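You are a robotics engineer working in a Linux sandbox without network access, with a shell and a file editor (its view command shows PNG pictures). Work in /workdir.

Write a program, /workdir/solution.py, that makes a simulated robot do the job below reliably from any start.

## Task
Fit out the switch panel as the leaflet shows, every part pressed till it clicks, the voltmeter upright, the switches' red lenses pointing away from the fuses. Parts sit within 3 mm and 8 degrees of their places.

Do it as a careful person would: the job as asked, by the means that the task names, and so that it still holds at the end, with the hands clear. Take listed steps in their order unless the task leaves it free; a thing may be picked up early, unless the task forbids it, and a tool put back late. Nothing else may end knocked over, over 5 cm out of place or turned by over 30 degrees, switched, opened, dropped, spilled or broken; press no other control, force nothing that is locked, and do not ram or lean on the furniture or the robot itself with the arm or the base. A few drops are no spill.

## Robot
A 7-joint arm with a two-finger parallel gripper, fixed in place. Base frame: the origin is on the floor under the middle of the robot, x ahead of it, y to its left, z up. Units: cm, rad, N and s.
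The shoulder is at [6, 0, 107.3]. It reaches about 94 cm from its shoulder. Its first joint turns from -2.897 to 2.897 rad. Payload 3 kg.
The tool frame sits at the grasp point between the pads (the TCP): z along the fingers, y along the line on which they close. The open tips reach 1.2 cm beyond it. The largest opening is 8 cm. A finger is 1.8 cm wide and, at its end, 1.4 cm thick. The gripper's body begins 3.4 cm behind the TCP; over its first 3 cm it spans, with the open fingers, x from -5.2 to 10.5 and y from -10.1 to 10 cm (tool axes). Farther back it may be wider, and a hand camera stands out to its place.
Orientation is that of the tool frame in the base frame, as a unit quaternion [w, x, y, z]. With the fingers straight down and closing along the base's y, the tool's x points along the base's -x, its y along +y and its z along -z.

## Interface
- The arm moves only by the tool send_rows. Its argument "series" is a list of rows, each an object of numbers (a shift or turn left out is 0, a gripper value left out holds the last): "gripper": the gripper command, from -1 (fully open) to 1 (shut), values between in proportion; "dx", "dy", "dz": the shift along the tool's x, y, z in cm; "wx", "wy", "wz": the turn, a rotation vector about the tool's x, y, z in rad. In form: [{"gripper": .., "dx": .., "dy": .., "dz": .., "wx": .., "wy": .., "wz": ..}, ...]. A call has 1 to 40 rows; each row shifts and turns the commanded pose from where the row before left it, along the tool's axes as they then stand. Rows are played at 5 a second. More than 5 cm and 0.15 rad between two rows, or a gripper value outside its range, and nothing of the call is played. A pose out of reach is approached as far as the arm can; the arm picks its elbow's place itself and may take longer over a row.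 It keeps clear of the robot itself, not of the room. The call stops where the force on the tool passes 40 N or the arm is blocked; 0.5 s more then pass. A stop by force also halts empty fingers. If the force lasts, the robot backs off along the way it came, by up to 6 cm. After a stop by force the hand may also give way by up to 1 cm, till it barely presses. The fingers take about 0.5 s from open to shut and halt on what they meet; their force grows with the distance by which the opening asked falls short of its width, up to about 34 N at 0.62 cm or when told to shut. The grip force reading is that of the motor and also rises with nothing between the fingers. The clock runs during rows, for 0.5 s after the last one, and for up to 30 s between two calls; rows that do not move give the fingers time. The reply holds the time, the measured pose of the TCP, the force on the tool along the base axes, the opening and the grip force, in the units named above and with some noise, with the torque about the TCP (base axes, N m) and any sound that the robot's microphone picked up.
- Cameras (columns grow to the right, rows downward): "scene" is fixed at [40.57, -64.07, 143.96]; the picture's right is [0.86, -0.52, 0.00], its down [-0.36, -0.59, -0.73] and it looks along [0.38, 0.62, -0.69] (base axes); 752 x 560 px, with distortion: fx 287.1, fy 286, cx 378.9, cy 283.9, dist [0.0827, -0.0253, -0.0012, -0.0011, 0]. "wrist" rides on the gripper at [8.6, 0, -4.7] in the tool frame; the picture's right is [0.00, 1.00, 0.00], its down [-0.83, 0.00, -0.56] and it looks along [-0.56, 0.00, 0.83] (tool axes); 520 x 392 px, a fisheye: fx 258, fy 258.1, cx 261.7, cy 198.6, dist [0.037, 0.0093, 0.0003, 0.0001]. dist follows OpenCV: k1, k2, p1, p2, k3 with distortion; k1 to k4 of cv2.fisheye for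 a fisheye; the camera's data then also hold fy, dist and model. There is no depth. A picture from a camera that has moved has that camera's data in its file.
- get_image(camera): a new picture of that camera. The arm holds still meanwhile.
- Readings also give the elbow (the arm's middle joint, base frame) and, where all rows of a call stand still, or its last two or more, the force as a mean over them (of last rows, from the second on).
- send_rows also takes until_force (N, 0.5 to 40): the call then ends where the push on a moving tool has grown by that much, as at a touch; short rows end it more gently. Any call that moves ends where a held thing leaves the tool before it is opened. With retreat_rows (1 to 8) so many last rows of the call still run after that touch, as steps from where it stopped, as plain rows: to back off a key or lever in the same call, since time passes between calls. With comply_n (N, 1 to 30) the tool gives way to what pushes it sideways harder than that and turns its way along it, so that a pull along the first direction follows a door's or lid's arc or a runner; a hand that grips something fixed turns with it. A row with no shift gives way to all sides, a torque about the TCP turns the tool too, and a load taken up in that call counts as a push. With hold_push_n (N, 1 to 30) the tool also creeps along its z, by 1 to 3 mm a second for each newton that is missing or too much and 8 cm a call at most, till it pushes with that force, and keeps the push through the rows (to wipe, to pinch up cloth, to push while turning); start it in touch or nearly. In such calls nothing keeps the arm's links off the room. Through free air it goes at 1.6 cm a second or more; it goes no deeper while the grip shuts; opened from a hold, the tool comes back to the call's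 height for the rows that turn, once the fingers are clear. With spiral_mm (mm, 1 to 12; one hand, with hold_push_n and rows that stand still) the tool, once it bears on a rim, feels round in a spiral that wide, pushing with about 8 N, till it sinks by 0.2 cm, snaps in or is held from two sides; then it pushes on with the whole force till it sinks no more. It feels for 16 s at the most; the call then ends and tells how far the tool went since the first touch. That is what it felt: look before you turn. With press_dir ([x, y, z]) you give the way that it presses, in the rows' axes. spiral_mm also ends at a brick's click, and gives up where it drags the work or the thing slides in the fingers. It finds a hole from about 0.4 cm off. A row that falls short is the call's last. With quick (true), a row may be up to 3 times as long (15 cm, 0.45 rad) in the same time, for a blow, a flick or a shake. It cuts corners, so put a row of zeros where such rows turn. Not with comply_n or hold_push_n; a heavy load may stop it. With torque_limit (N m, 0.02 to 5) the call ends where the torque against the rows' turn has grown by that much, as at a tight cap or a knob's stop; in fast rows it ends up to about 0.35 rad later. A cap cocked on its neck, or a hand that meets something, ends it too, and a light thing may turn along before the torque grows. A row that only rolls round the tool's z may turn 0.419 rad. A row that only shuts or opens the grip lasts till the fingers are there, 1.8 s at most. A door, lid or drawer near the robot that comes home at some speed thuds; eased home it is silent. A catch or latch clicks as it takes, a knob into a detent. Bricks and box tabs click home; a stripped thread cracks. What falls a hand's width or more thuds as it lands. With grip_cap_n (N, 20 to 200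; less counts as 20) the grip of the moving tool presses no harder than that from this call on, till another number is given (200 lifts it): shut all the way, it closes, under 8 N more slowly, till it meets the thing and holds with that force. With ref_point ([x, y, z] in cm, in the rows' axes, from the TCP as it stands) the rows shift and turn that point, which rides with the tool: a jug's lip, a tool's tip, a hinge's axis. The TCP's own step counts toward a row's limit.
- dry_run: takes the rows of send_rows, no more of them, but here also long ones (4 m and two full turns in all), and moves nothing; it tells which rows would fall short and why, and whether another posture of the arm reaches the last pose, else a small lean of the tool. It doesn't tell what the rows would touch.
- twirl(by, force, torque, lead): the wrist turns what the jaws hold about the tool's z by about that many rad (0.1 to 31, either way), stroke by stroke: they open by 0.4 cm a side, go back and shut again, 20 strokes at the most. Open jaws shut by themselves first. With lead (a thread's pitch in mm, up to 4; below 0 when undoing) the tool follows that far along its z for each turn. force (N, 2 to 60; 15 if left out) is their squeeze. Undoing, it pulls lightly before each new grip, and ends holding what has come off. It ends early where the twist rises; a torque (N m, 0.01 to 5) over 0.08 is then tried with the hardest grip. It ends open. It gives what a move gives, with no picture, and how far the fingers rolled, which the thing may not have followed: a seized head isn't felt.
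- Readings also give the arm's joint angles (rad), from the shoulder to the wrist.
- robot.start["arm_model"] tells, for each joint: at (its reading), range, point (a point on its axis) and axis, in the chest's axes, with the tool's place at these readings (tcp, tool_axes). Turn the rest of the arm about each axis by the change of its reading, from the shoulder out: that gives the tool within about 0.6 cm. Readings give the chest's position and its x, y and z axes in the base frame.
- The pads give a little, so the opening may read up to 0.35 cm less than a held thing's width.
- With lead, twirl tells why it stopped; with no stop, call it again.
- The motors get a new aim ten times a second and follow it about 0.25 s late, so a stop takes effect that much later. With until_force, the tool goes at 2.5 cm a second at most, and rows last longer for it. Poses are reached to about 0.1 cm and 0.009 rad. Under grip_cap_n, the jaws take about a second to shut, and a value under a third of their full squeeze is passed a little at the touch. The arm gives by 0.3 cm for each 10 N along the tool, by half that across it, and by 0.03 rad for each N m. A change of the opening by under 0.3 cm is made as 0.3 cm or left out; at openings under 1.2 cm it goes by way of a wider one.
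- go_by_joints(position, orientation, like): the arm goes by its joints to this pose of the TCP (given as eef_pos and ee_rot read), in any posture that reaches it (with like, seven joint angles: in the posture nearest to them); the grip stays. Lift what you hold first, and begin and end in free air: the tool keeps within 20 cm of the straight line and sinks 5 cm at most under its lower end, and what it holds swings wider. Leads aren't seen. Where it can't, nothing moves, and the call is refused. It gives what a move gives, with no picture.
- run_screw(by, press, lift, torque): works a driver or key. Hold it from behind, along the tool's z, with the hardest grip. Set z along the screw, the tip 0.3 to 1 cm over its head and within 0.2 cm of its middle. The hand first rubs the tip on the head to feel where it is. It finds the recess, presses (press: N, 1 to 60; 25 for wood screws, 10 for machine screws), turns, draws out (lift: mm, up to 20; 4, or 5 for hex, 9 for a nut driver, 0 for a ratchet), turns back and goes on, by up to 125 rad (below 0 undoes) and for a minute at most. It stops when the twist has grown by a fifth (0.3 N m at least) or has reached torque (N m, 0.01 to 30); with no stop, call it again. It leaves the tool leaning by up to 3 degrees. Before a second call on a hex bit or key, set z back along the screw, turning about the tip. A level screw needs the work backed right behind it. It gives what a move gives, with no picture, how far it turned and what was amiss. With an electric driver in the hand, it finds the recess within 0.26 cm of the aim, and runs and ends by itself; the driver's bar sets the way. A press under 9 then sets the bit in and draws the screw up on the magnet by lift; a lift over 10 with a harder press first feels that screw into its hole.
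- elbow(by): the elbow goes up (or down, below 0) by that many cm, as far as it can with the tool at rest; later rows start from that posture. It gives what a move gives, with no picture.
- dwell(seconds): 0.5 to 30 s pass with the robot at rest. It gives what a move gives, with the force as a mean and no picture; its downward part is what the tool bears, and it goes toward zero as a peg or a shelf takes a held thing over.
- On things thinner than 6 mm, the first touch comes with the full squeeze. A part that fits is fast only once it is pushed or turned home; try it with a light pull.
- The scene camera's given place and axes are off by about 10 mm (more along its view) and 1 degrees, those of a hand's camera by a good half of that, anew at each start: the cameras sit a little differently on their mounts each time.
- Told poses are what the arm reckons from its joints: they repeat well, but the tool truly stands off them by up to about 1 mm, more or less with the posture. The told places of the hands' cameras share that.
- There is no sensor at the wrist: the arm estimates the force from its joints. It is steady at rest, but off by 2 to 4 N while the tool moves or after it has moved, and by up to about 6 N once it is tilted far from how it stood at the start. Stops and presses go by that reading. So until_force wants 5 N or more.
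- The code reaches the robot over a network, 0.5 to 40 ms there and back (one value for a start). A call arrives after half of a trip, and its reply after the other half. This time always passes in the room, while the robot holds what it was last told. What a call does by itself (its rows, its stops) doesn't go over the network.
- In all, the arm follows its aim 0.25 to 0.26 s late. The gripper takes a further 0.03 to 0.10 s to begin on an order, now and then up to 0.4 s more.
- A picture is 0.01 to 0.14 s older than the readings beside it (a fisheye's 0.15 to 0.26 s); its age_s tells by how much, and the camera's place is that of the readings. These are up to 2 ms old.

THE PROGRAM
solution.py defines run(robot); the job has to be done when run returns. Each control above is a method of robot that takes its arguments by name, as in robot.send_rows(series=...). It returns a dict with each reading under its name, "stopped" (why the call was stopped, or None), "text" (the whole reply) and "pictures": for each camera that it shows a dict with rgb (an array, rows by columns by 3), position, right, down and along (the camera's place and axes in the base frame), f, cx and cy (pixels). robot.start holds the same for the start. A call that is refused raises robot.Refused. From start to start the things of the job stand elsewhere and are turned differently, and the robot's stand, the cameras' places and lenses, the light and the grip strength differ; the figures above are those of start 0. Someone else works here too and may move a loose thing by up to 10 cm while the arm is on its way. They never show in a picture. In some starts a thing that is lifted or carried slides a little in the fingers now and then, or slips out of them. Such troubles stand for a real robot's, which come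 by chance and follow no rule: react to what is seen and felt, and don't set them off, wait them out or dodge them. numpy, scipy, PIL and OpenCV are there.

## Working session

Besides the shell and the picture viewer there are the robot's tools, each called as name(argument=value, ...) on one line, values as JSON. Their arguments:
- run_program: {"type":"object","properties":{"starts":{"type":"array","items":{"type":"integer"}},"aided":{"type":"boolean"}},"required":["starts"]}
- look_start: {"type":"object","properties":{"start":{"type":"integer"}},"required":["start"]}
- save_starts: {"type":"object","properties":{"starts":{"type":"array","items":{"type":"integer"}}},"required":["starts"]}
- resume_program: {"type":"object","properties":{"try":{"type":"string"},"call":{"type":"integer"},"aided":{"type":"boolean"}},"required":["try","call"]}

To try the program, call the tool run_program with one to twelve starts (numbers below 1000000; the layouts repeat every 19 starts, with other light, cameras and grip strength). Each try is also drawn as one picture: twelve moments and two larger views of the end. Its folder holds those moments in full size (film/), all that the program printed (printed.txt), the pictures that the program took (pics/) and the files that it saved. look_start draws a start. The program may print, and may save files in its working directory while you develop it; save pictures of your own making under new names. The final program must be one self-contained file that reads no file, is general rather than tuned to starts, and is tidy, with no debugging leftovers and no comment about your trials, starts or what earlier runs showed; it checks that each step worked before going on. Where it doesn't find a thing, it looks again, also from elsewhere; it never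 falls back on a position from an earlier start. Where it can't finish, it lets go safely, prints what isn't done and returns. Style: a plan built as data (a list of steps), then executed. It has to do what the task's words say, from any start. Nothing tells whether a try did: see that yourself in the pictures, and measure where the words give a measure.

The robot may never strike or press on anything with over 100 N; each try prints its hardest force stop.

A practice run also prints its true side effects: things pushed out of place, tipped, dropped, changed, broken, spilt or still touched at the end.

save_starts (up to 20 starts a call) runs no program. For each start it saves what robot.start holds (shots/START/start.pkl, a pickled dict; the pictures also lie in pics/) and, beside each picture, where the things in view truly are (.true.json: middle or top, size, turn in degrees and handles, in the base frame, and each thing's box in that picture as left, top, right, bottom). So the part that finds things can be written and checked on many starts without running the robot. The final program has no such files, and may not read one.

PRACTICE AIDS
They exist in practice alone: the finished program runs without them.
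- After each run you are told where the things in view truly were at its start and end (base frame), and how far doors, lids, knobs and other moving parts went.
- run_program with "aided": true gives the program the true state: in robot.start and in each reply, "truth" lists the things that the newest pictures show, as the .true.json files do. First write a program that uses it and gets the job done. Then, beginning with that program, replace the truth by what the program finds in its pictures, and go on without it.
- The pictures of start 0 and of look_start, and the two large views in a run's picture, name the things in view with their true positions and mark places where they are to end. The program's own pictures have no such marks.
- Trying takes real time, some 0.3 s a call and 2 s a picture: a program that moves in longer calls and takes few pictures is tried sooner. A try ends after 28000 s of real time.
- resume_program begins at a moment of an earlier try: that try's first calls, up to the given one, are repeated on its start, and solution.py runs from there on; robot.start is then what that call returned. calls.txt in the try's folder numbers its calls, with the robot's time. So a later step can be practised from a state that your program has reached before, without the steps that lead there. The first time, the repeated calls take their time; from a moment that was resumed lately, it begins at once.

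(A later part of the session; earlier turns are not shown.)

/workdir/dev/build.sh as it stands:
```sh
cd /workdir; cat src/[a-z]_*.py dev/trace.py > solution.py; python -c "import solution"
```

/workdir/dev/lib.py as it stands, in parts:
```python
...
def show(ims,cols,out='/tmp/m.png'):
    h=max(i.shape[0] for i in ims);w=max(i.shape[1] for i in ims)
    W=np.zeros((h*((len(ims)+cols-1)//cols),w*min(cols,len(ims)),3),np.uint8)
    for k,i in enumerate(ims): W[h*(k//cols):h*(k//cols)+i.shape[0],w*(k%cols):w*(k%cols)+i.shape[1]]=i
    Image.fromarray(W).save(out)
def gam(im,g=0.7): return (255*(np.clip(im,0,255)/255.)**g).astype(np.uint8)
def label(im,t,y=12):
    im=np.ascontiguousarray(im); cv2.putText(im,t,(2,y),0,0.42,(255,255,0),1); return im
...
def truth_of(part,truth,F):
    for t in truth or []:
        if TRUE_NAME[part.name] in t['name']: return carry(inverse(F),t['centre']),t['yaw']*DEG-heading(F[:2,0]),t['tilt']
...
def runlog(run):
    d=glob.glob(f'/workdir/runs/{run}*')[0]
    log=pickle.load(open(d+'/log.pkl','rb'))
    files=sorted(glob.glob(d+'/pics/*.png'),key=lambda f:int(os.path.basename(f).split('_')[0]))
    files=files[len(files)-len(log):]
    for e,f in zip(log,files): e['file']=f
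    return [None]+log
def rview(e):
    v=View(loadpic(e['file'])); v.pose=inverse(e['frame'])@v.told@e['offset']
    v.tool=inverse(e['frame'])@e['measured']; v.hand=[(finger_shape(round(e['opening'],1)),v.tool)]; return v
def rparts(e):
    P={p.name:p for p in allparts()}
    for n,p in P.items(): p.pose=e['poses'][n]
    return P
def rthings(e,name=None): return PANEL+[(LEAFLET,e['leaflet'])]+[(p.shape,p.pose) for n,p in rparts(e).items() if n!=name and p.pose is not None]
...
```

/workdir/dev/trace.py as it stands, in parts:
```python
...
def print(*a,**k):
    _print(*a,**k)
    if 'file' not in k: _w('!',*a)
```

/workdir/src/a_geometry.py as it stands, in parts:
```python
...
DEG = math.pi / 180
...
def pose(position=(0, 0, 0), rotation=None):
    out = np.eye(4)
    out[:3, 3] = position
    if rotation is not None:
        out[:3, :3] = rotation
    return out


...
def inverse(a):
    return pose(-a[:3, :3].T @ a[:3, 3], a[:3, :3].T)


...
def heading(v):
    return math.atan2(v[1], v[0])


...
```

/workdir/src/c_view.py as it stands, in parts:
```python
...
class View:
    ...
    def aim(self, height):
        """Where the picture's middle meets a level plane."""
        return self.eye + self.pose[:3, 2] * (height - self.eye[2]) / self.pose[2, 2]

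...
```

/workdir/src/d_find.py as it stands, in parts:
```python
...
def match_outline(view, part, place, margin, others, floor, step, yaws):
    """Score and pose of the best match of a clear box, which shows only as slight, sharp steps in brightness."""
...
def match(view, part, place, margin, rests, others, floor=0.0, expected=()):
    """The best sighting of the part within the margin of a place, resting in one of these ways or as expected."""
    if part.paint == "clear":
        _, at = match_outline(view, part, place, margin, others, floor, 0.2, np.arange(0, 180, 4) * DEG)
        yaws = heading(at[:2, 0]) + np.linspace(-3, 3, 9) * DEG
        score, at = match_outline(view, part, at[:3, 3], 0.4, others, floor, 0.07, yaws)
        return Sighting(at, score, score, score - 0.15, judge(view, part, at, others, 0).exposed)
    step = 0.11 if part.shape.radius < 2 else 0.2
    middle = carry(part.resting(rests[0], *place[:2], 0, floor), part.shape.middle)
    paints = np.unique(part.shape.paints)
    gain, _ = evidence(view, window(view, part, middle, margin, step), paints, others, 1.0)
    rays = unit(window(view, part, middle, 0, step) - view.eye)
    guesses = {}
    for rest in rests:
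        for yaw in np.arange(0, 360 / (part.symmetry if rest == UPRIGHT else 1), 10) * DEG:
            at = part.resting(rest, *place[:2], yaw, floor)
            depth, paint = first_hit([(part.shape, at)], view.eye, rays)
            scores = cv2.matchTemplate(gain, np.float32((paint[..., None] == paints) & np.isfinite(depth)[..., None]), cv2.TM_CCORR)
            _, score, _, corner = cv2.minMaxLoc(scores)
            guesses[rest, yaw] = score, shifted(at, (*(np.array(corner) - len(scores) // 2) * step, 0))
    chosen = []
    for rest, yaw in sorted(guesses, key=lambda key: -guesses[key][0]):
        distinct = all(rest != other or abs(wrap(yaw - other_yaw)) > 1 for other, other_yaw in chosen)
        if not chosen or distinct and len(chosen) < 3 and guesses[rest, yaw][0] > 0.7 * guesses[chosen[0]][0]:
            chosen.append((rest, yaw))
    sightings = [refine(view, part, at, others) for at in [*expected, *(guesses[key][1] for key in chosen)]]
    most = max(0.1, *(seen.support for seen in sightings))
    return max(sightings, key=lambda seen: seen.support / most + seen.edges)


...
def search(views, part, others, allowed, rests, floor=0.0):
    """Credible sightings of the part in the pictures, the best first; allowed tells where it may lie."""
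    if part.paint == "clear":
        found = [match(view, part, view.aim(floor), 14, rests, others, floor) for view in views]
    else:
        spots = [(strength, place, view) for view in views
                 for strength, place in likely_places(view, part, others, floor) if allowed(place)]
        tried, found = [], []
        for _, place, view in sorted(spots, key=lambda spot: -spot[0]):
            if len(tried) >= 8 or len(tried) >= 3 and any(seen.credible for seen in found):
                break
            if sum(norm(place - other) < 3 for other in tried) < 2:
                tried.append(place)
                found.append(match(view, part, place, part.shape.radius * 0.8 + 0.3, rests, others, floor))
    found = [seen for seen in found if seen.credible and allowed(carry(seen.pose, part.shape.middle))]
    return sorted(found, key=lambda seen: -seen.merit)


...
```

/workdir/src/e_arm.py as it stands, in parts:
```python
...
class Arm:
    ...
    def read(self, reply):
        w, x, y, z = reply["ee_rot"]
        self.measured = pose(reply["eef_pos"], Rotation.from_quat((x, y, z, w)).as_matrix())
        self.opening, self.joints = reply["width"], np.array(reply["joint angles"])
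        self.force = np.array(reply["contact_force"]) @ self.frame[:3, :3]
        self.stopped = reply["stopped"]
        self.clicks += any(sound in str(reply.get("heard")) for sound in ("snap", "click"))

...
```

```bash
cd /workdir; awk '/approach blue/{f=1} f' runs/032_start1/trace.txt | grep -v '^   [0-9]' | grep -v '^> [pb]' | cut -c1-170; awk '/insert dust/{f=1} f' runs/032_start1/trace.txt | grep '^   [0-9]' | cut -c1-120
```

```text
> approach blue fuse
# plan blue fuse stage w1.82 o3.22 rough False merit 4.3 pick [-258.48  -10.  ] place [-45. -10.] at [24.32 -9.32  0.2 ] hold [0.   1.18 1.91]
# spot blue fuse 
      [sup 3.0 col 0.83 edge 0.93 exp 1.00] [ 3.77 13.1   0.24] yaw -170.8 true-est [-0.06 -0.01  0.06] tyaw 189 tilt 87
> approach blue fuse
# plan blue fuse final w1.82 o3.22 rough False merit 2.3 pick [-45. -50.] place [90.  37.3] at [ 7.2  -3.4   4.82] hold [-0.    1.3   1.91]
# spot blue fuse 
      [sup 2.8 col 0.94 edge 1.00 exp 1.00] [24.9  -9.91  0.24] yaw 43.8 true-est [-0.1   0.12  0.06] tyaw 44 tilt 87
> insert blue fuse
# hold blue fuse 
      [ 7.24 -3.44  9.15] yaw 179.8 true-est [-0.05  0.2   0.15] tyaw 180 tilt 1 
      [ 7.24 -3.42  9.22] yaw 179.8 true-est [-0.06  0.19  0.08] tyaw 180 tilt 1 0.49 [ 0.    0.01 -0.06  0.42]
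# felt 0 0.17 [0.12 0.06] 0
# pushed 0.17 0
# touch True [-0.02  0.03  0.44] 0.47
# pressed [-0.    0.05  0.01] 1
> approach red fuse
# plan red fuse final w1.82 o3.22 rough False merit 1.5 pick [-157.99  -45.  ] place [90.  42.3] at [ 3.2  -3.4   4.82] hold [0.   1.33 1.91]
# spot red fuse 
      [sup 2.7 col 0.90 edge 0.85 exp 1.00] [-22.63   3.67   0.24] yaw -68.5 true-est [-0.03  0.13  0.06] tyaw -69 tilt 87
> insert red fuse
# hold red fuse 
      [ 3.2  -3.42  9.11] yaw 179.9 true-est [-0.11  0.18 -0.01] tyaw 181 tilt 2 
      [ 3.2  -3.41  8.99] yaw 179.9 true-est [-0.12  0.17  0.11] tyaw 181 tilt 2 0.91 [-0.    0.    0.12  0.29]
# felt 0 0.44 [0.08 0.06] 0
# pushed 0.44 0
# touch True [-0.04  0.01  0.41] 0.47
# pressed [ 0.   -0.01 -0.06] 1
> approach orange fuse
# plan orange fuse final w1.82 o3.22 rough False merit 2.3 pick [-147.53  -50.  ] place [90.  37.3] at [-0.8  -3.4   4.82] hold [0.   1.3  1.91]
# spot orange fuse 
      [sup 2.7 col 0.91 edge 0.73 exp 1.00] [-17.77   6.99   0.24] yaw -55.7 true-est [-0.08  0.06  0.06] tyaw -56 tilt 87
> insert orange fuse
# hold orange fuse 
      [-0.85 -3.44  9.15] yaw -179.9 true-est [-0.16  0.05  0.05] tyaw 181 tilt 2 
      [-0.85 -3.47  9.19] yaw -179.9 true-est [-0.16  0.08  0.01] tyaw 181 tilt 2 0.48 [ 0.   -0.04 -0.03  0.4 ]
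# felt 0 0.25 [ 0.21 -0.26] 0
# pushed 0.25 0
# touch True [ 0.03 -0.1   0.37] 0.47
# pressed [ 0.04 -0.06 -0.07] 1
> approach dust cap
# plan dust cap final w2.1 o3.50 rough False merit 4.3 pick [-90.75   0.  ] place [-90.   0.] at [-6.4  -2.5   4.38] hold [0.   0.   2.55]
# spot dust cap 
      [sup 13.2 col 0.76 edge 0.91 exp 1.00] [-25.9   -4.7    1.05] yaw 3.3 true-est [-0.08 -0.06 -0.05] tyaw 70 tilt 0
> insert dust cap
# hold dust cap 
      [-6.39 -2.48  8.67] yaw -0.2 true-est [-0.07  0.   -0.07] tyaw 67 tilt 0 
      [-6.39 -2.53  8.63] yaw -0.2 true-est [-0.07  0.05 -0.03] tyaw 67 tilt 0 0.92 [0.   0.04 0.04 0.41]
# felt 0 0.00 [0.03 0.05] 1
# pushed 0.00 1
> approach fuse cover
# plan fuse cover final w2.72 o4.12 rough False merit 3.4 pick [-176.    0.] place [-180.    0.] at [ 3.2 -3.4  4.3] hold [0.  0.  2.3]
# spot fuse cover 
      [sup 0.5 col 0.52 edge 0.37 exp 1.00] [ 13.31 -11.5    1.24] yaw 7.3 true-est [ 4.5   0.64 -0.04] tyaw 6 tilt 0
# spot fuse cover 
      [sup 0.5 col 0.51 edge 0.36 exp 1.00] [ 13.31 -11.43   1.24] yaw 8.0 true-est [ 4.5   0.57 -0.04] tyaw 6 tilt 0
# spot fuse cover 
      [sup 0.5 col 0.50 edge 0.35 exp 1.00] [ 13.16 -11.17   1.24] yaw 4.0 true-est [ 4.65  0.31 -0.04] tyaw 6 tilt 0
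# plan fuse cover final w2.72 o4.12 rough False merit 3.7 pick [7.25 0.  ] place [0. 0.] at [ 3.2 -3.4  4.3] hold [0.  0.  2.3]
# spot fuse cover 
      [sup 0.4 col 0.37 edge 0.22 exp 1.00] [ 13.56 -11.32   1.24] yaw 9.5 true-est [ 4.25  0.46 -0.04] tyaw 6 tilt 0
# spot fuse cover 
      [sup 0.5 col 0.50 edge 0.35 exp 1.00] [ 14.78 -11.11   1.24] yaw 7.3 true-est [ 3.03  0.25 -0.04] tyaw 6 tilt 0
# spot fuse cover 
      [sup 0.4 col 0.37 edge 0.22 exp 1.00] [13.03 -9.98  1.24] yaw 6.5 true-est [ 4.78 -0.88 -0.04] tyaw 6 tilt 0
# plan fuse cover final w2.72 o4.12 rough False merit 4.0 pick [7.25 0.  ] place [0. 0.] at [ 3.2 -3.4  4.3] hold [0.  0.  2.3]
# spot fuse cover 
      [sup 0.4 col 0.45 edge 0.30 exp 1.00] [ 16.65 -10.79   1.24] yaw 7.3 true-est [ 1.16 -0.07 -0.04] tyaw 6 tilt 0
# spot fuse cover 
      [sup 0.6 col 0.62 edge 0.47 exp 1.00] [ 16.03 -10.93   1.24] yaw 6.2 true-est [ 1.78  0.07 -0.04] tyaw 6 tilt 0
# spot fuse cover 
      [sup 0.4 col 0.36 edge 0.21 exp 1.00] [15.64 -9.66  1.24] yaw 8.0 true-est [ 2.17 -1.2  -0.04] tyaw 6 tilt 0
# plan fuse cover final w2.72 o4.12 rough False merit 4.2 pick [6.25 0.  ] place [0. 0.] at [ 3.2 -3.4  4.3] hold [0.  0.  2.3]
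# spot fuse cover 
      [sup 0.5 col 0.53 edge 0.38 exp 1.00] [ 17.9  -10.61   1.24] yaw 7.3 true-est [-0.09 -0.25 -0.04] tyaw 6 tilt 0
# spot fuse cover 
      [sup 0.8 col 0.81 edge 0.66 exp 1.00] [ 17.9  -10.68   1.24] yaw 6.2 true-est [-0.09 -0.18 -0.04] tyaw 6 tilt 0
# plan fuse cover final w2.72 o4.12 rough False merit 4.2 pick [6.25 0.  ] place [0. 0.] at [ 3.2 -3.4  4.3] hold [0.  0.  2.3]
# spot fuse cover 
      [sup 0.5 col 0.50 edge 0.35 exp 1.00] [ 18.69 -10.56   1.24] yaw 5.5 true-est [-0.88 -0.3  -0.04] tyaw 6 tilt 0
# spot fuse cover 
      [sup 0.7 col 0.72 edge 0.57 exp 1.00] [ 17.87 -10.7    1.24] yaw 6.5 true-est [-0.06 -0.16 -0.04] tyaw 6 tilt 0
# spot fuse cover 
      [sup 0.7 col 0.73 edge 0.58 exp 1.00] [ 17.95 -10.76   1.24] yaw 5.8 true-est [-0.14 -0.1  -0.04] tyaw 6 tilt 0
> insert fuse cover
# hold fuse cover 
      [ 3.21 -3.45  8.83] yaw 0.2 true-est [-0.12  0.07  0.07] tyaw 0 tilt 0 
      [ 3.48 -3.45  8.51] yaw 0.2 true-est [-0.39  0.07  0.39] tyaw 0 tilt 0 0.59 [-0.31 -0.    0.32 -1.58]
# felt 0 0.10 [-0.01 -0.01] 0
# pushed -0.01 1
# inspect charger 
      [sup 0.0 col -0.30 edge 0.00 exp 0.00] [-6.4  -2.5   3.51] yaw 0.0 true-est [-0.06  0.02 -0.01] tyaw 1 tilt 0
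# inspect voltmeter 
      [sup 15.9 col 0.88 edge 0.72 exp 1.00] [-6.45  2.84  3.69] yaw -0.5 true-est [-0.01 -0.08  0.01] tyaw 0 tilt 0
# inspect white switch 
      [sup 9.9 col 0.66 edge 0.86 exp 1.00] [7.25 2.42 3.91] yaw 1.0 true-est [-0.14  0.07 -0.01] tyaw 0 tilt 0
# inspect green switch 
      [sup 6.2 col 0.52 edge 0.86 exp 1.00] [3.14 2.41 3.91] yaw 0.8 true-est [-0.06  0.   -0.01] tyaw 0 tilt 0
# inspect yellow switch 
      [sup 9.3 col 0.82 edge 0.94 exp 1.00] [-0.81  2.43  3.91] yaw 0.6 true-est [-0.06 -0.02 -0.01] tyaw 1 tilt 0
# inspect blue fuse 
      [sup 0.0 col -0.30 edge 0.00 exp 0.00] [ 7.2  -3.4   5.38] yaw 0.0 true-est [-0.08  0.09  0.02] tyaw 180 tilt 2
# inspect red fuse 
      [sup 0.0 col -0.30 edge 0.00 exp 0.00] [ 3.2  -3.4   5.38] yaw 0.0 true-est [-0.11  0.01  0.02] tyaw 180 tilt 0
# inspect orange fuse 
      [sup 0.0 col -0.30 edge 0.00 exp 0.00] [-0.8  -3.4   5.38] yaw 0.0 true-est [-0.07  0.01  0.02] tyaw 180 tilt 0
# inspect dust cap 
      [sup 13.6 col 0.84 edge 0.78 exp 1.00] [-6.46 -2.43  5.43] yaw 0.0 true-est [-0.   -0.05 -0.03] tyaw 68 tilt 0
# inspect fuse cover 
      [sup -1.0 col -0.03 edge 0.84 exp 1.00] [ 3.19 -3.34  5.54] yaw 0.2 true-est [-0.1  -0.05  0.06] tyaw 0 tilt 0
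! The panel is fitted out.
! unfitted [] calls 510 cpu 72
   422 t595 r2 [-6.4  -2.47 10.22] F[-0.1 -0.4 -0.3] w1.96  
   423 picture 37
   424 t596 r1 [-6.46 -2.48  8.35] F[ 0.3  0.4 -0.5] w1.96  
   425 t599 r3 [-6.37 -2.45  6.98] F[-0.4 -1.1  1.6] w1.96 snap stopped in row 3: it sank and bears again, or is held fr
   426 t600 r3 [-6.37 -2.45  6.98] F[-0.2  0.2  0.3] w2.96  
   427 t601 r3 [-6.37 -2.42 11.53] F[ 0.8  0.1 -2.8] w2.96  
   429 t605 r15 [ 11.62 -12.28   6.74] F[1.4 0.6 0.5] w2.96  
   430 t606 r3 [ 11.61 -12.33   6.71] F[1.  0.8 0.2] w8.00  
   431 t607 r2 [ 11.61 -12.33   6.72] F[1.  0.7 0.2] w8.00  
   432 picture 38
   434 t610 r4 [  9.32 -12.43   9.52] F[3.  1.  0.1] w8.00  
   435 t611 r2 [  9.29 -12.42   9.49] F[ 3.   0.9 -0.4] w8.00  
   436 picture 39
   438 t617 r18 [ 10.93 -14.61   9.41] F[ 1.   0.3 -0.3] w8.00  
   439 t618 r2 [ 10.93 -14.62   9.39] F[ 1.   0.3 -0.3] w8.00  
   440 picture 40
   442 t627 r37 [ 13.32 -11.45   6.78] F[0.1 0.1 0.3] w8.00  
   443 t628 r2 [ 13.33 -11.44   6.78] F[ 0.  -0.3  0. ] w8.00  
   444 picture 41
   446 t630 r4 [ 15.58 -11.26   9.41] F[-0.8  0.4  0. ] w8.00  
   447 t631 r2 [ 15.58 -11.28   9.39] F[-1.1  0.4 -0.1] w8.00  
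   448 picture 42
   450 t636 r17 [13.97 -9.21  9.39] F[0.5 1.3 0.5] w8.00  
   451 t637 r2 [13.92 -9.19  9.38] F[-0.2  0.9 -0.2] w8.00  
   452 picture 43
   454 t642 r13 [ 14.74 -11.07   6.79] F[-0.2  0.2 -0.6] w8.00  
   455 t643 r2 [ 14.73 -11.09   6.79] F[-0.1  0.1 -0.5] w8.00  
   456 picture 44
   458 t645 r4 [ 17.05 -10.8    9.42] F[-0.5  0.2 -0.3] w8.00  
   459 t646 r2 [ 17.1  -10.81   9.44] F[-0.9  0.2 -0.6] w8.00  
   460 picture 45
   462 t652 r18 [15.39 -8.84  9.35] F[-1.   1.1  0.4] w8.00  
   463 t653 r2 [15.38 -8.84  9.35] F[-1.1  1.3  0.4] w8.00  
   464 picture 46
   466 t657 r13 [ 16.02 -10.92   6.72] F[ 1.2 -0.2  1.5] w8.00  
   467 t658 r2 [ 16.04 -10.95   6.75] F[ 0.3 -0.7  1. ] w8.00  
   468 picture 47
   470 t661 r4 [ 18.41 -10.69   9.44] F[-1.  -0.   0.2] w8.00  
   471 t662 r2 [ 18.41 -10.69   9.43] F[-0.8  0.1  0.1] w8.00  
   472 picture 48
   474 t665 r5 [ 17.88 -10.65   6.79] F[0.6 0.4 0.3] w8.00  
   475 t666 r2 [ 17.88 -10.67   6.78] F[-0.3  0.6  1. ] w8.00  
   476 picture 49
   478 t668 r4 [ 20.24 -10.4    9.41] F[-0.6  0.6 -0.4] w8.00  
   479 t669 r2 [ 20.24 -10.51   9.42] F[-0.2  1.2 -0.6] w8.00  
   480 picture 50
   482 t675 r18 [18.44 -8.29  9.37] F[ 0.2  0.8 -0.2] w8.00  
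   483 t676 r2 [18.45 -8.29  9.36] F[ 0.1  1.1 -0.1] w8.00  
   484 picture 51
   486 t680 r13 [ 18.09 -10.74   6.77] F[-0.4  0.1 -0.2] w8.00  
   487 t681 r3 [ 18.02 -10.82   6.76] F[ 0.3  0.8 -0.1] w4.10  
   490 t683 r6 [ 18.03 -10.81   4.11] F[-0.4  0.1  1. ] w4.10  
   491 t684 r4 [ 18.02 -10.78   2.25] F[-0.3  0.8  0.9] w4.10  
   492 t686 r3 [ 18.02 -10.78   2.24] F[-0.3  0.7  0.7] w2.72  
   494 t688 r8 [ 3.24 -3.45  9.84] F[-0.4  0.8 -1.3] w2.72  
   495 t689 r2 [ 3.27 -3.46  9.83] F[-0.4  0.6 -1.2] w2.72  
   496 picture 52
   497 t690 r1 [ 3.24 -3.39  7.88] F[-0.9  0.5  0.6] w2.72  
   498 t693 r3 [ 3.26 -3.41  6.64] F[1.5 2.1 1.7] w2.72  stopped in row 3: it sank and bears again, or is held from two 
   499 t694 r3 [ 3.27 -3.37  6.63] F[0.5 1.2 7.5] w2.72  
   500 t695 r3 [ 3.28 -3.36  6.62] F[-0.8 -2.4 14.9] w2.72  
   501 t696 r3 [ 3.29 -3.4   6.53] F[-1.7 -5.7 19.6] w2.72 snap 
   502 t698 r4 [ 3.29 -3.4   6.53] F[-0.1 -0.   5.4] w2.72  
   503 t699 r3 [ 3.29 -3.4   6.53] F[0.2 0.9 3.3] w2.72  
   504 t700 r3 [ 3.29 -3.38  6.43] F[0.6 0.4 0.8] w3.61  
   505 t701 r3 [ 3.22 -3.42 10.86] F[ 0.4  0.1 -1.1] w3.61  
   507 t705 r16 [ 0.11  0.33 20.25] F[ 0.7 -0.1  1. ] w3.61  
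   508 t707 r3 [ 0.06  0.32 20.25] F[-0.1  0.6  0.9] w8.00  
   509 t708 r2 [ 0.06  0.32 20.25] F[-0.2  0.4  1. ] w8.00  
   510 picture 53
```

View /workdir/runs/032_start1/film.png

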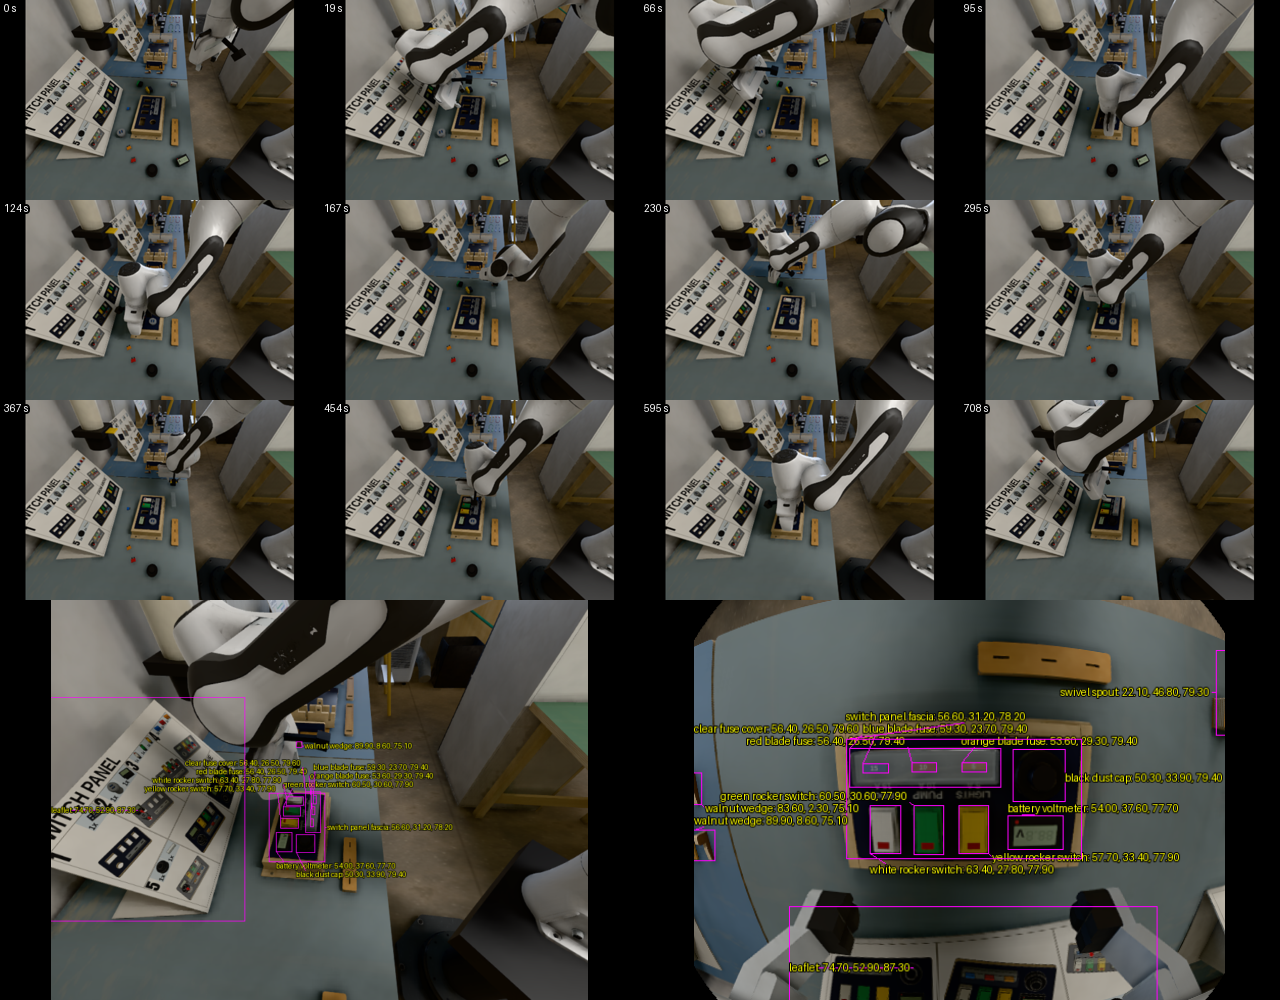

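```bash
cd /workdir; export OMP_NUM_THREADS=1; grep -A1 "search fuse cover" runs/032_start1/trace.txt; cat > /tmp/a.py <<'E'
exec(open('/workdir/dev/lib.py').read())
L=runlog('032'); ims=[]
for k in (10,38,39,40,49,50):
    e=L[k]; v=rview(e); P=rparts(e); p=P['fuse cover']
    t=truth_of(p,e['truth'],L[38]['frame']); print(k,t)
    if k==10: v.pose=inverse(L[38]['frame'])@v.told@L[38]['offset']
    place=L[38]['poses']['fuse cover'][:3,3]
    for mg in (1.5,8,12):
        t0=time.time(); s=match(v,p,place,mg,p.rests,rthings(L[38],p.name)); print('   ',mg,s.pose[:3,3],round(heading(s.pose[:2,0])/DEG,1),round(s.support,2),round(time.time()-t0,1))
    ims.append(label(gam(v.rgb)[::-1,::-1],str(k)))
show(ims,3)
E
python /tmp/a.py
```

```text
# search fuse cover 
      [ 11.64 -12.29   1.24] yaw 4.0 true-est [ 0.09  0.01 -0.04] tyaw 4 tilt 0
10 (array([ 11.724, -12.286,   1.2  ]), 0.07087756212511553, 0)
    1.5 [ 11.688 -12.303   0.   ] 4.0 0.92 0.8
    8 [ 11.658 -12.343   0.   ] 4.8 0.92 1.0
    12 [ 11.658 -12.343   0.   ] 4.8 0.92 1.2
38 (array([ 17.803, -10.865,   1.2  ]), 0.10578414716500217, 0)
    1.5 [ 13.308 -11.503   0.   ] 7.3 0.52 0.8
    8 [ 14.588 -11.343   0.   ] 6.2 0.59 0.9
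    12 [ 14.588 -11.343   0.   ] 6.2 0.59 1.3
39 (array([ 17.803, -10.865,   1.2  ]), 0.10578414716500217, 0)
    1.5 [ 13.308 -11.433   0.   ] 8.0 0.51 1.0
    8 [ 17.778 -10.873   0.   ] 6.5 0.78 1.1
    12 [ 17.778 -10.873   0.   ] 6.5 0.78 1.1
40 (array([ 17.803, -10.865,   1.2  ]), 0.10578414716500217, 0)
    1.5 [ 13.158 -11.173   0.   ] 4.0 0.5 0.7
    8 [ 17.918 -10.803   0.   ] 4.8 0.93 0.9
    12 [ 17.918 -10.803   0.   ] 4.8 0.93 1.1
49 (array([ 17.803, -10.865,   1.2  ]), 0.10578414716500217, 0)
    1.5 [ 10.498 -13.573   0.   ] 88.8 0.22 0.7
    8 [ 18.128 -10.603   0.   ] 6.2 0.49 0.9
    12 [ 22.198 -10.203   0.   ] 6.2 0.46 1.1
50 (array([ 17.803, -10.865,   1.2  ]), 0.10578414716500217, 0)
    1.5 [ 13.158 -11.303   0.   ] 7.3 0.47 0.7
    8 [ 17.858 -10.743   0.   ] 6.5 0.72 0.9
    12 [ 17.858 -10.743   0.   ] 6.5 0.72 1.1
```

View /tmp/m.png

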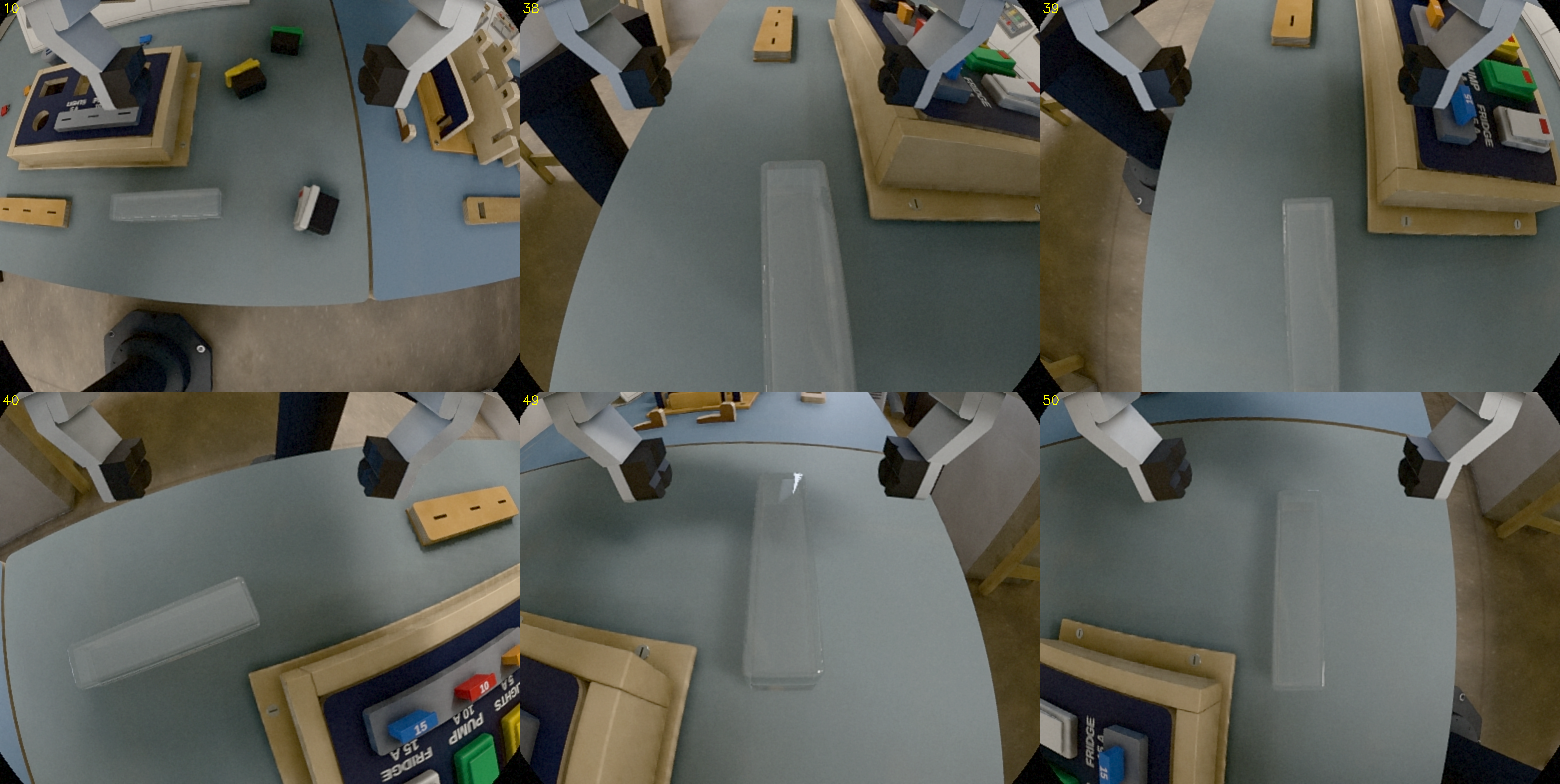

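```bash
cd /workdir; python - <<'E'
p='src/d_find.py'; s=open(p).read()
s=s.replace("_, at = match_outline(view, part, place, margin, others, floor, 0.2,","_, at = match_outline(view, part, place, margin + 10, others, floor, 0.2,")
s=s.replace("match(view, part, view.aim(floor), 14, rests","match(view, part, view.aim(floor), 4, rests")
open(p,'w').write(s)
E
sh dev/build.sh
```

```text
(no output)
```

run_program(starts=[7,3,8,13,16,6], aided=true)

```text
start 7: the program ran to its end; ended at 807 s after 563 calls; force stops 0; side effects: none; picture: runs/033_start7/film.png
truly, at the start (base frame, cm): battery voltmeter middle [69.3, 20.7, 75.4], turned -18.0 degrees; round charger middle [59.6, 19.5, 75.7], turned 105.0 degrees; yellow rocker switch middle [62.5, -23.5, 75.2], turned 133.0 degrees; green rocker switch middle [69.6, -30.7, 75.2], turned 64.0 degrees; white rocker switch middle [69.9, -23.4, 75.2], turned -74.0 degrees; orange blade fuse middle [69.6, 15.2, 74.3], turned 83.0 degrees; red blade fuse middle [64.0, 3.5, 74.4], turned -91.0 degrees; blue blade fuse middle [75.8, 11.2, 74.5], turned -96.0 degrees; clear fuse cover middle [59.4, -11.5, 75.2], turned -103.0 degrees; black dust cap middle [53.7, 0.1, 75.0], turned 166.0 degrees; switch panel fascia middle [72.0, -3.0, 78.2], turned -90.0 degrees; swivel spout middle [58.7, 32.5, 79.3], turned -90.0 degrees
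truly, at the end (base frame, cm): battery voltmeter middle [74.7, 3.4, 77.7], turned -90.0 degrees; yellow rocker switch middle [74.4, -2.2, 77.9], turned -90.0 degrees; green rocker switch middle [74.4, -6.2, 77.9], turned -90.0 degrees; white rocker switch middle [74.4, -10.2, 77.9], turned -90.0 degrees; orange blade fuse middle [68.6, -2.2, 79.5], turned 90.0 degrees; red blade fuse middle [68.6, -6.2, 79.4], turned 90.0 degrees; blue blade fuse middle [68.6, -10.2, 79.4], turned 90.0 degrees; clear fuse cover middle [68.6, -6.2, 79.6], turned 90.0 degrees; black dust cap middle [69.5, 3.4, 79.4], turned 156.0 degrees; switch panel fascia middle [72.0, -3.0, 78.2], turned -90.0 degrees; leaflet middle [92.0, -4.8, 87.3], turned -89.0 degrees; swivel spout middle [58.7, 32.5, 79.3], turned -90.0 degrees; walnut wedge middle [70.7, -42.5, 75.1], turned 0.0 degrees; walnut wedge middle [79.7, -42.5, 75.1], turned 0.0 degrees
The panel is fitted out.
unfitted [] calls 563 cpu 76

start 3: the program ran to its end; ended at 1044 s after 729 calls; force stops 6, the hardest at 47 N; side effects: none; picture: runs/033_start3/film.png
truly, at the start (base frame, cm): battery voltmeter middle [84.5, 13.4, 75.4], turned -137.0 degrees; round charger middle [89.5, 20.2, 75.7], turned 96.0 degrees; yellow rocker switch middle [59.9, -22.7, 75.2], turned -16.0 degrees; green rocker switch middle [77.6, -18.0, 75.2], turned -90.0 degrees; white rocker switch middle [72.3, -26.3, 75.2], turned -17.0 degrees; orange blade fuse middle [60.8, 20.1, 74.3], turned -39.0 degrees; red blade fuse middle [52.4, 13.8, 74.3], turned 70.0 degrees; blue blade fuse middle [83.0, -11.6, 74.3], turned -83.0 degrees; clear fuse cover middle [58.3, -10.2, 75.2], turned 107.0 degrees; black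 dust cap middle [69.9, 16.4, 75.0], turned 92.0 degrees; swivel spout middle [58.7, 32.5, 79.3], turned -90.0 degrees
truly, at the end (base frame, cm): battery voltmeter middle [74.7, 3.4, 77.7], turned -90.0 degrees; yellow rocker switch middle [74.4, -2.2, 77.9], turned -90.0 degrees; green rocker switch middle [74.4, -6.2, 77.9], turned -90.0 degrees; white rocker switch middle [74.4, -10.2, 77.9], turned -90.0 degrees; orange blade fuse middle [68.6, -2.1, 79.4], turned -90.0 degrees; red blade fuse middle [68.6, -6.2, 79.4], turned -90.0 degrees; blue blade fuse middle [68.6, -10.2, 79.4], turned 90.0 degrees; clear fuse cover middle [59.8, -24.7, 75.4], turned 2.0 degrees; black dust cap middle [69.5, 3.4, 79.4], turned 92.0 degrees; walnut wedge middle [70.7, -42.5, 75.1], turned 0.0 degrees; switch panel fascia middle [72.0, -3.0, 78.2], turned -90.0 degrees; walnut wedge middle [79.7, -42.5, 75.1], turned 0.0 degrees; black divider middle [75.0, -48.5, 77.6], turned 0.0 degrees; birch side panel middle [75.0, -54.0, 79.5], turned 0.0 degrees; birch side panel middle [75.0, -59.5, 79.5], turned 0.0 degrees; oak guard rail middle [59.5, -63.0, 74.4], turned -90.0 degrees
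Setback: the arm was stopped on its way (stopped in row 5: the held thing left the tool; the commanded pose is now the measured one).
Setback: the red fuse isn't in its seat.
Setback: the arm was stopped on its way (stopped in row 21: the held thing left the tool; the commanded pose is now the measured one).
Setback: the arm fell short of its goal.
Setback: the arm fell short of its goal.
Setback: the arm fell short of its goal.
Setback: the arm fell short of its goal.
Setback: the arm fell short of its goal.
Not done: fit the fuse cover, inspect the panel
unfitted ['fuse cover'] calls 729 cpu 104

start 8: the program ran to its end; ended at 2069 s after 1533 calls; force stops 10, the hardest at 40 N; side effects: none; picture: runs/033_start8/film.png
truly, at the start (base frame, cm): battery voltmeter middle [4.7, 78.4, 75.4], turned -76.0 degrees; round charger middle [26.2, 45.9, 75.7], turned 94.0 degrees; yellow rocker switch middle [45.2, 39.6, 75.2], turned -135.0 degrees; green rocker switch middle [48.2, 46.2, 75.2], turned -68.0 degrees; white rocker switch middle [40.4, 28.9, 75.2], turned 1.0 degrees; orange blade fuse middle [31.3, 72.8, 74.3], turned -166.0 degrees; red blade fuse middle [44.9, 55.4, 74.3], turned -65.0 degrees; blue blade fuse middle [6.2, 61.0, 74.3], turned -175.0 degrees; clear fuse cover middle [31.3, 35.7, 75.2], turned 124.0 degrees; black dust cap middle [17.4, 74.2, 75.0], turned -64.0 degrees; walnut wedge middle [58.8, 27.0, 75.1], turned 45.0 degrees; black divider middle [66.1, 25.8, 77.6], turned 45.0 degrees; switch panel fascia middle [31.8, 55.9, 78.2], turned -45.0 degrees; walnut wedge middle [65.2, 33.4, 75.1], turned 45.0 degrees; birch side panel middle [70.0, 21.9, 79.5], turned 45.0 degrees
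truly, at the end (base frame, cm): battery voltmeter middle [29.2, 62.3, 77.7], turned -45.0 degrees; round charger middle [25.6, 58.6, 77.5], turned -45.0 degrees; yellow rocker switch middle [33.0, 58.1, 77.9], turned -45.0 degrees; green rocker switch middle [35.8, 55.3, 77.9], turned -45.0 degrees; white rocker switch middle [38.7, 52.5, 77.9], turned -45.0 degrees; orange blade fuse middle [4.9, 61.4, 74.3], turned -75.0 degrees; red blade fuse middle [31.8, 51.2, 79.4], turned 135.0 degrees; blue blade fuse middle [34.6, 48.4, 79.4], turned -45.0 degrees; clear fuse cover middle [31.3, 35.7, 75.2], turned 124.0 degrees; black dust cap middle [17.4, 74.2, 75.0], turned -64.0 degrees; swivel spout middle [-2.7, 71.6, 79.3], turned -45.0 degrees; red inlet valve middle [-5.0, 77.1, 76.0], turned -45.0 degrees; yellow outlet valve middle [-8.5, 80.6, 76.0], turned -45.0 degrees; black riser middle [2.1, 85.6, 76.6], turned -45.0 degrees; switch panel fascia middle [31.9, 55.9, 78.2], turned -45.0 degrees; leaflet middle [42.6, 84.6, 87.3], turned -43.0 degrees
Setback: the red fuse isn't in its seat.
Setback: the red fuse isn't in its seat.
Setback: the red fuse isn't in its seat.
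Setback: the orange fuse doesn't get any nearer to its seat.
Setback: the orange fuse doesn't get any nearer to its seat.
Setback: the fingers closed to 2.9 cm on the orange fuse.
Setback: the orange fuse doesn't get any nearer to its seat.
Setback: the orange fuse doesn't get any nearer to its seat.
Setback: the orange fuse doesn't get any nearer to its seat.
Not done: fit the orange fuse, fit the dust cap, fit the fuse cover, inspect the panel
unfitted ['orange fuse', 'dust cap', 'fuse cover'] calls 1533 cpu 452

start 13: the program ran to its end; ended at 376 s after 128 calls; force stops 0; side effects: none; picture: runs/033_start13/film.png
truly, at the start (base frame, cm): battery voltmeter middle [41.4, 26.6, 75.4], turned -57.0 degrees; round charger middle [30.1, 41.7, 75.7], turned -177.0 degrees; yellow rocker switch middle [71.7, 23.2, 75.2], turned 107.0 degrees; green rocker switch middle [53.6, 26.3, 75.2], turned -98.0 degrees; white rocker switch middle [80.9, 33.6, 75.2], turned 137.0 degrees; orange blade fuse middle [37.0, 46.2, 74.3], turned -112.0 degrees; red blade fuse middle [36.1, 33.1, 74.3], turned -82.0 degrees; blue blade fuse middle [68.8, 41.8, 74.3], turned -81.0 degrees; clear fuse cover middle [58.9, 14.7, 75.2], turned -70.0 degrees; black dust cap middle [30.3, 58.5, 75.0], turned -64.0 degrees; swivel spout middle [22.1, 53.9, 79.3], turned -45.0 degrees; red inlet valve middle [19.8, 59.4, 76.0], turned -45.0 degrees; yellow outlet valve middle [16.3, 62.9, 76.0], turned -45.0 degrees; switch panel fascia middle [56.6, 38.2, 78.2], turned -45.0 degrees; black riser middle [26.9, 67.9, 76.6], turned -45.0 degrees
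truly, at the end (base frame, cm): battery voltmeter middle [54.0, 44.6, 77.7], turned -45.0 degrees; round charger middle [50.3, 40.9, 77.5], turned 136.0 degrees; yellow rocker switch middle [71.7, 23.2, 75.2], turned 107.0 degrees; green rocker switch middle [53.6, 26.3, 75.2], turned -98.0 degrees; white rocker switch middle [80.9, 33.6, 75.2], turned 137.0 degrees; orange blade fuse middle [37.0, 46.2, 74.3], turned -112.0 degrees; red blade fuse middle [36.1, 33.1, 74.3], turned -82.0 degrees; blue blade fuse middle [68.8, 41.8, 74.3], turned -81.0 degrees; clear fuse cover middle [58.9, 14.7, 75.2], turned -70.0 degrees; black dust cap middle [30.3, 58.5, 75.0], turned -64.0 degrees; walnut wedge middle [89.9, 15.7, 75.1], turned 45.0 degrees; switch panel fascia middle [56.6, 38.2, 78.2], turned -45.0 degrees; walnut wedge middle [83.6, 9.3, 75.1], turned 45.0 degrees; black divider middle [90.9, 8.1, 77.6], turned 45.0 degrees; birch side panel middle [94.8, 4.2, 79.5], turned 45.0 degrees; leaflet middle [63.9, 65.1, 87.3], turned -47.0 degrees
Setback: there is no way to take the white switch.
Setback: there is no way to take the white switch.
Setback: there is no way to take the white switch.
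Setback: there is no way to take the white switch.
Setback: there is no way to take the white switch.
Setback: the arm fell short of its goal.
Not done: fit the white switch, fit the green switch, fit the yellow switch, fit the blue fuse, fit the red fuse, fit the orange fuse, fit the dust cap, fit the fuse cover, inspect the panel
unfitted ['white switch', 'green switch', 'yellow switch', 'blue fuse', 'red fuse', 'orange fuse', 'dust cap', 'fuse cover'] calls 128 cpu 984

start 16: the program ran to its end; ended at 453 s after 156 calls; force stops 0; side effects: none; picture: runs/033_start16/film.png
truly, at the start (base frame, cm): battery voltmeter middle [29.0, 45.3, 75.4], turned -59.0 degrees; round charger middle [34.1, 64.8, 75.7], turned -126.0 degrees; yellow rocker switch middle [54.0, 20.5, 75.2], turned 6.0 degrees; green rocker switch middle [60.1, 34.1, 75.2], turned -166.0 degrees; white rocker switch middle [71.9, 53.1, 75.2], turned -13.0 degrees; orange blade fuse middle [19.2, 50.4, 74.3], turned 124.0 degrees; red blade fuse middle [32.9, 28.7, 74.3], turned 56.0 degrees; blue blade fuse middle [26.6, 56.3, 74.3], turned 32.0 degrees; clear fuse cover middle [41.2, 29.9, 75.2], turned 134.0 degrees; black dust cap middle [22.7, 72.1, 75.0], turned -92.0 degrees; switch panel fascia middle [42.4, 45.3, 78.2], turned -45.0 degrees
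truly, at the end (base frame, cm): battery voltmeter middle [39.8, 51.6, 77.7], turned -45.0 degrees; round charger middle [36.1, 47.9, 77.5], turned 137.0 degrees; yellow rocker switch middle [54.0, 20.5, 75.2], turned 6.0 degrees; green rocker switch middle [60.1, 34.1, 75.2], turned -166.0 degrees; white rocker switch middle [71.9, 53.1, 75.2], turned -13.0 degrees; orange blade fuse middle [19.2, 50.4, 74.3], turned 124.0 degrees; red blade fuse middle [32.9, 28.7, 74.3], turned 56.0 degrees; blue blade fuse middle [26.6, 56.3, 74.3], turned 32.0 degrees; clear fuse cover middle [41.2, 29.9, 75.2], turned 134.0 degrees; black dust cap middle [22.7, 72.1, 75.0], turned -92.0 degrees; switch panel fascia middle [42.4, 45.2, 78.2], turned -45.0 degrees; leaflet middle [52.0, 71.7, 87.3], turned -51.0 degrees; walnut wedge middle [75.8, 22.8, 75.1], turned 45.0 degrees; walnut wedge middle [69.4, 16.4, 75.1], turned 45.0 degrees; black divider middle [76.7, 15.2, 77.6], turned 45.0 degrees; birch side panel middle [80.6, 11.3, 79.5], turned 45.0 degrees
Setback: there is no way to take the white switch.
Setback: there is no way to take the white switch.
Setback: there is no way to take the white switch.
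Setback: there is no way to take the white switch.
Setback: there is no way to take the white switch.
Setback: there is no way to take the white switch.
Not done: fit the white switch, fit the green switch, fit the yellow switch, fit the blue fuse, fit the red fuse, fit the orange fuse, fit the dust cap, fit the fuse cover, inspect the panel
unfitted ['white switch', 'green switch', 'yellow switch', 'blue fuse', 'red fuse', 'orange fuse', 'dust cap', 'fuse cover'] calls 156 cpu 327

start 6: the program ran to its end; ended at 710 s after 479 calls; force stops 0; side effects: none; picture: runs/033_start6/film.png
truly, at the start (base frame, cm): battery voltmeter middle [3.9, 61.4, 75.4], turned 39.0 degrees; round charger middle [-3.6, 68.4, 75.7], turned -83.0 degrees; yellow rocker switch middle [27.0, 72.6, 75.2], turned 128.0 degrees; green rocker switch middle [46.9, 47.4, 75.2], turned 52.0 degrees; white rocker switch middle [44.4, 57.6, 75.2], turned -157.0 degrees; orange blade fuse middle [20.1, 74.2, 74.3], turned 93.0 degrees; red blade fuse middle [24.7, 50.3, 74.3], turned 177.0 degrees; blue blade fuse middle [2.1, 52.7, 74.3], turned 113.0 degrees; clear fuse cover middle [33.6, 45.6, 75.2], turned 12.0 degrees; black dust cap middle [-3.3, 53.2, 75.0], turned -78.0 degrees
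truly, at the end (base frame, cm): battery voltmeter middle [16.6, 64.7, 77.7], turned 0.0 degrees; yellow rocker switch middle [22.2, 64.4, 77.9], turned 0.0 degrees; green rocker switch middle [26.2, 64.4, 77.9], turned 0.0 degrees; white rocker switch middle [30.2, 64.4, 77.9], turned 0.0 degrees; orange blade fuse middle [22.3, 58.6, 79.4], turned -180.0 degrees; red blade fuse middle [26.3, 58.6, 79.4], turned -180.0 degrees; blue blade fuse middle [30.3, 58.6, 79.4], turned 180.0 degrees; clear fuse cover middle [26.2, 58.6, 79.6], turned 0.0 degrees; black dust cap middle [16.6, 59.5, 79.4], turned -79.0 degrees; switch panel fascia middle [23.0, 62.0, 78.2], turned 0.0 degrees; leaflet middle [22.9, 92.2, 87.3], turned -4.0 degrees; swivel spout middle [-12.5, 48.7, 79.3], turned 0.0 degrees; walnut wedge middle [62.5, 60.7, 75.1], turned 90.0 degrees; walnut wedge middle [62.5, 69.7, 75.1], turned 90.0 degrees
The panel is fitted out.
unfitted [] calls 479 cpu 53
```

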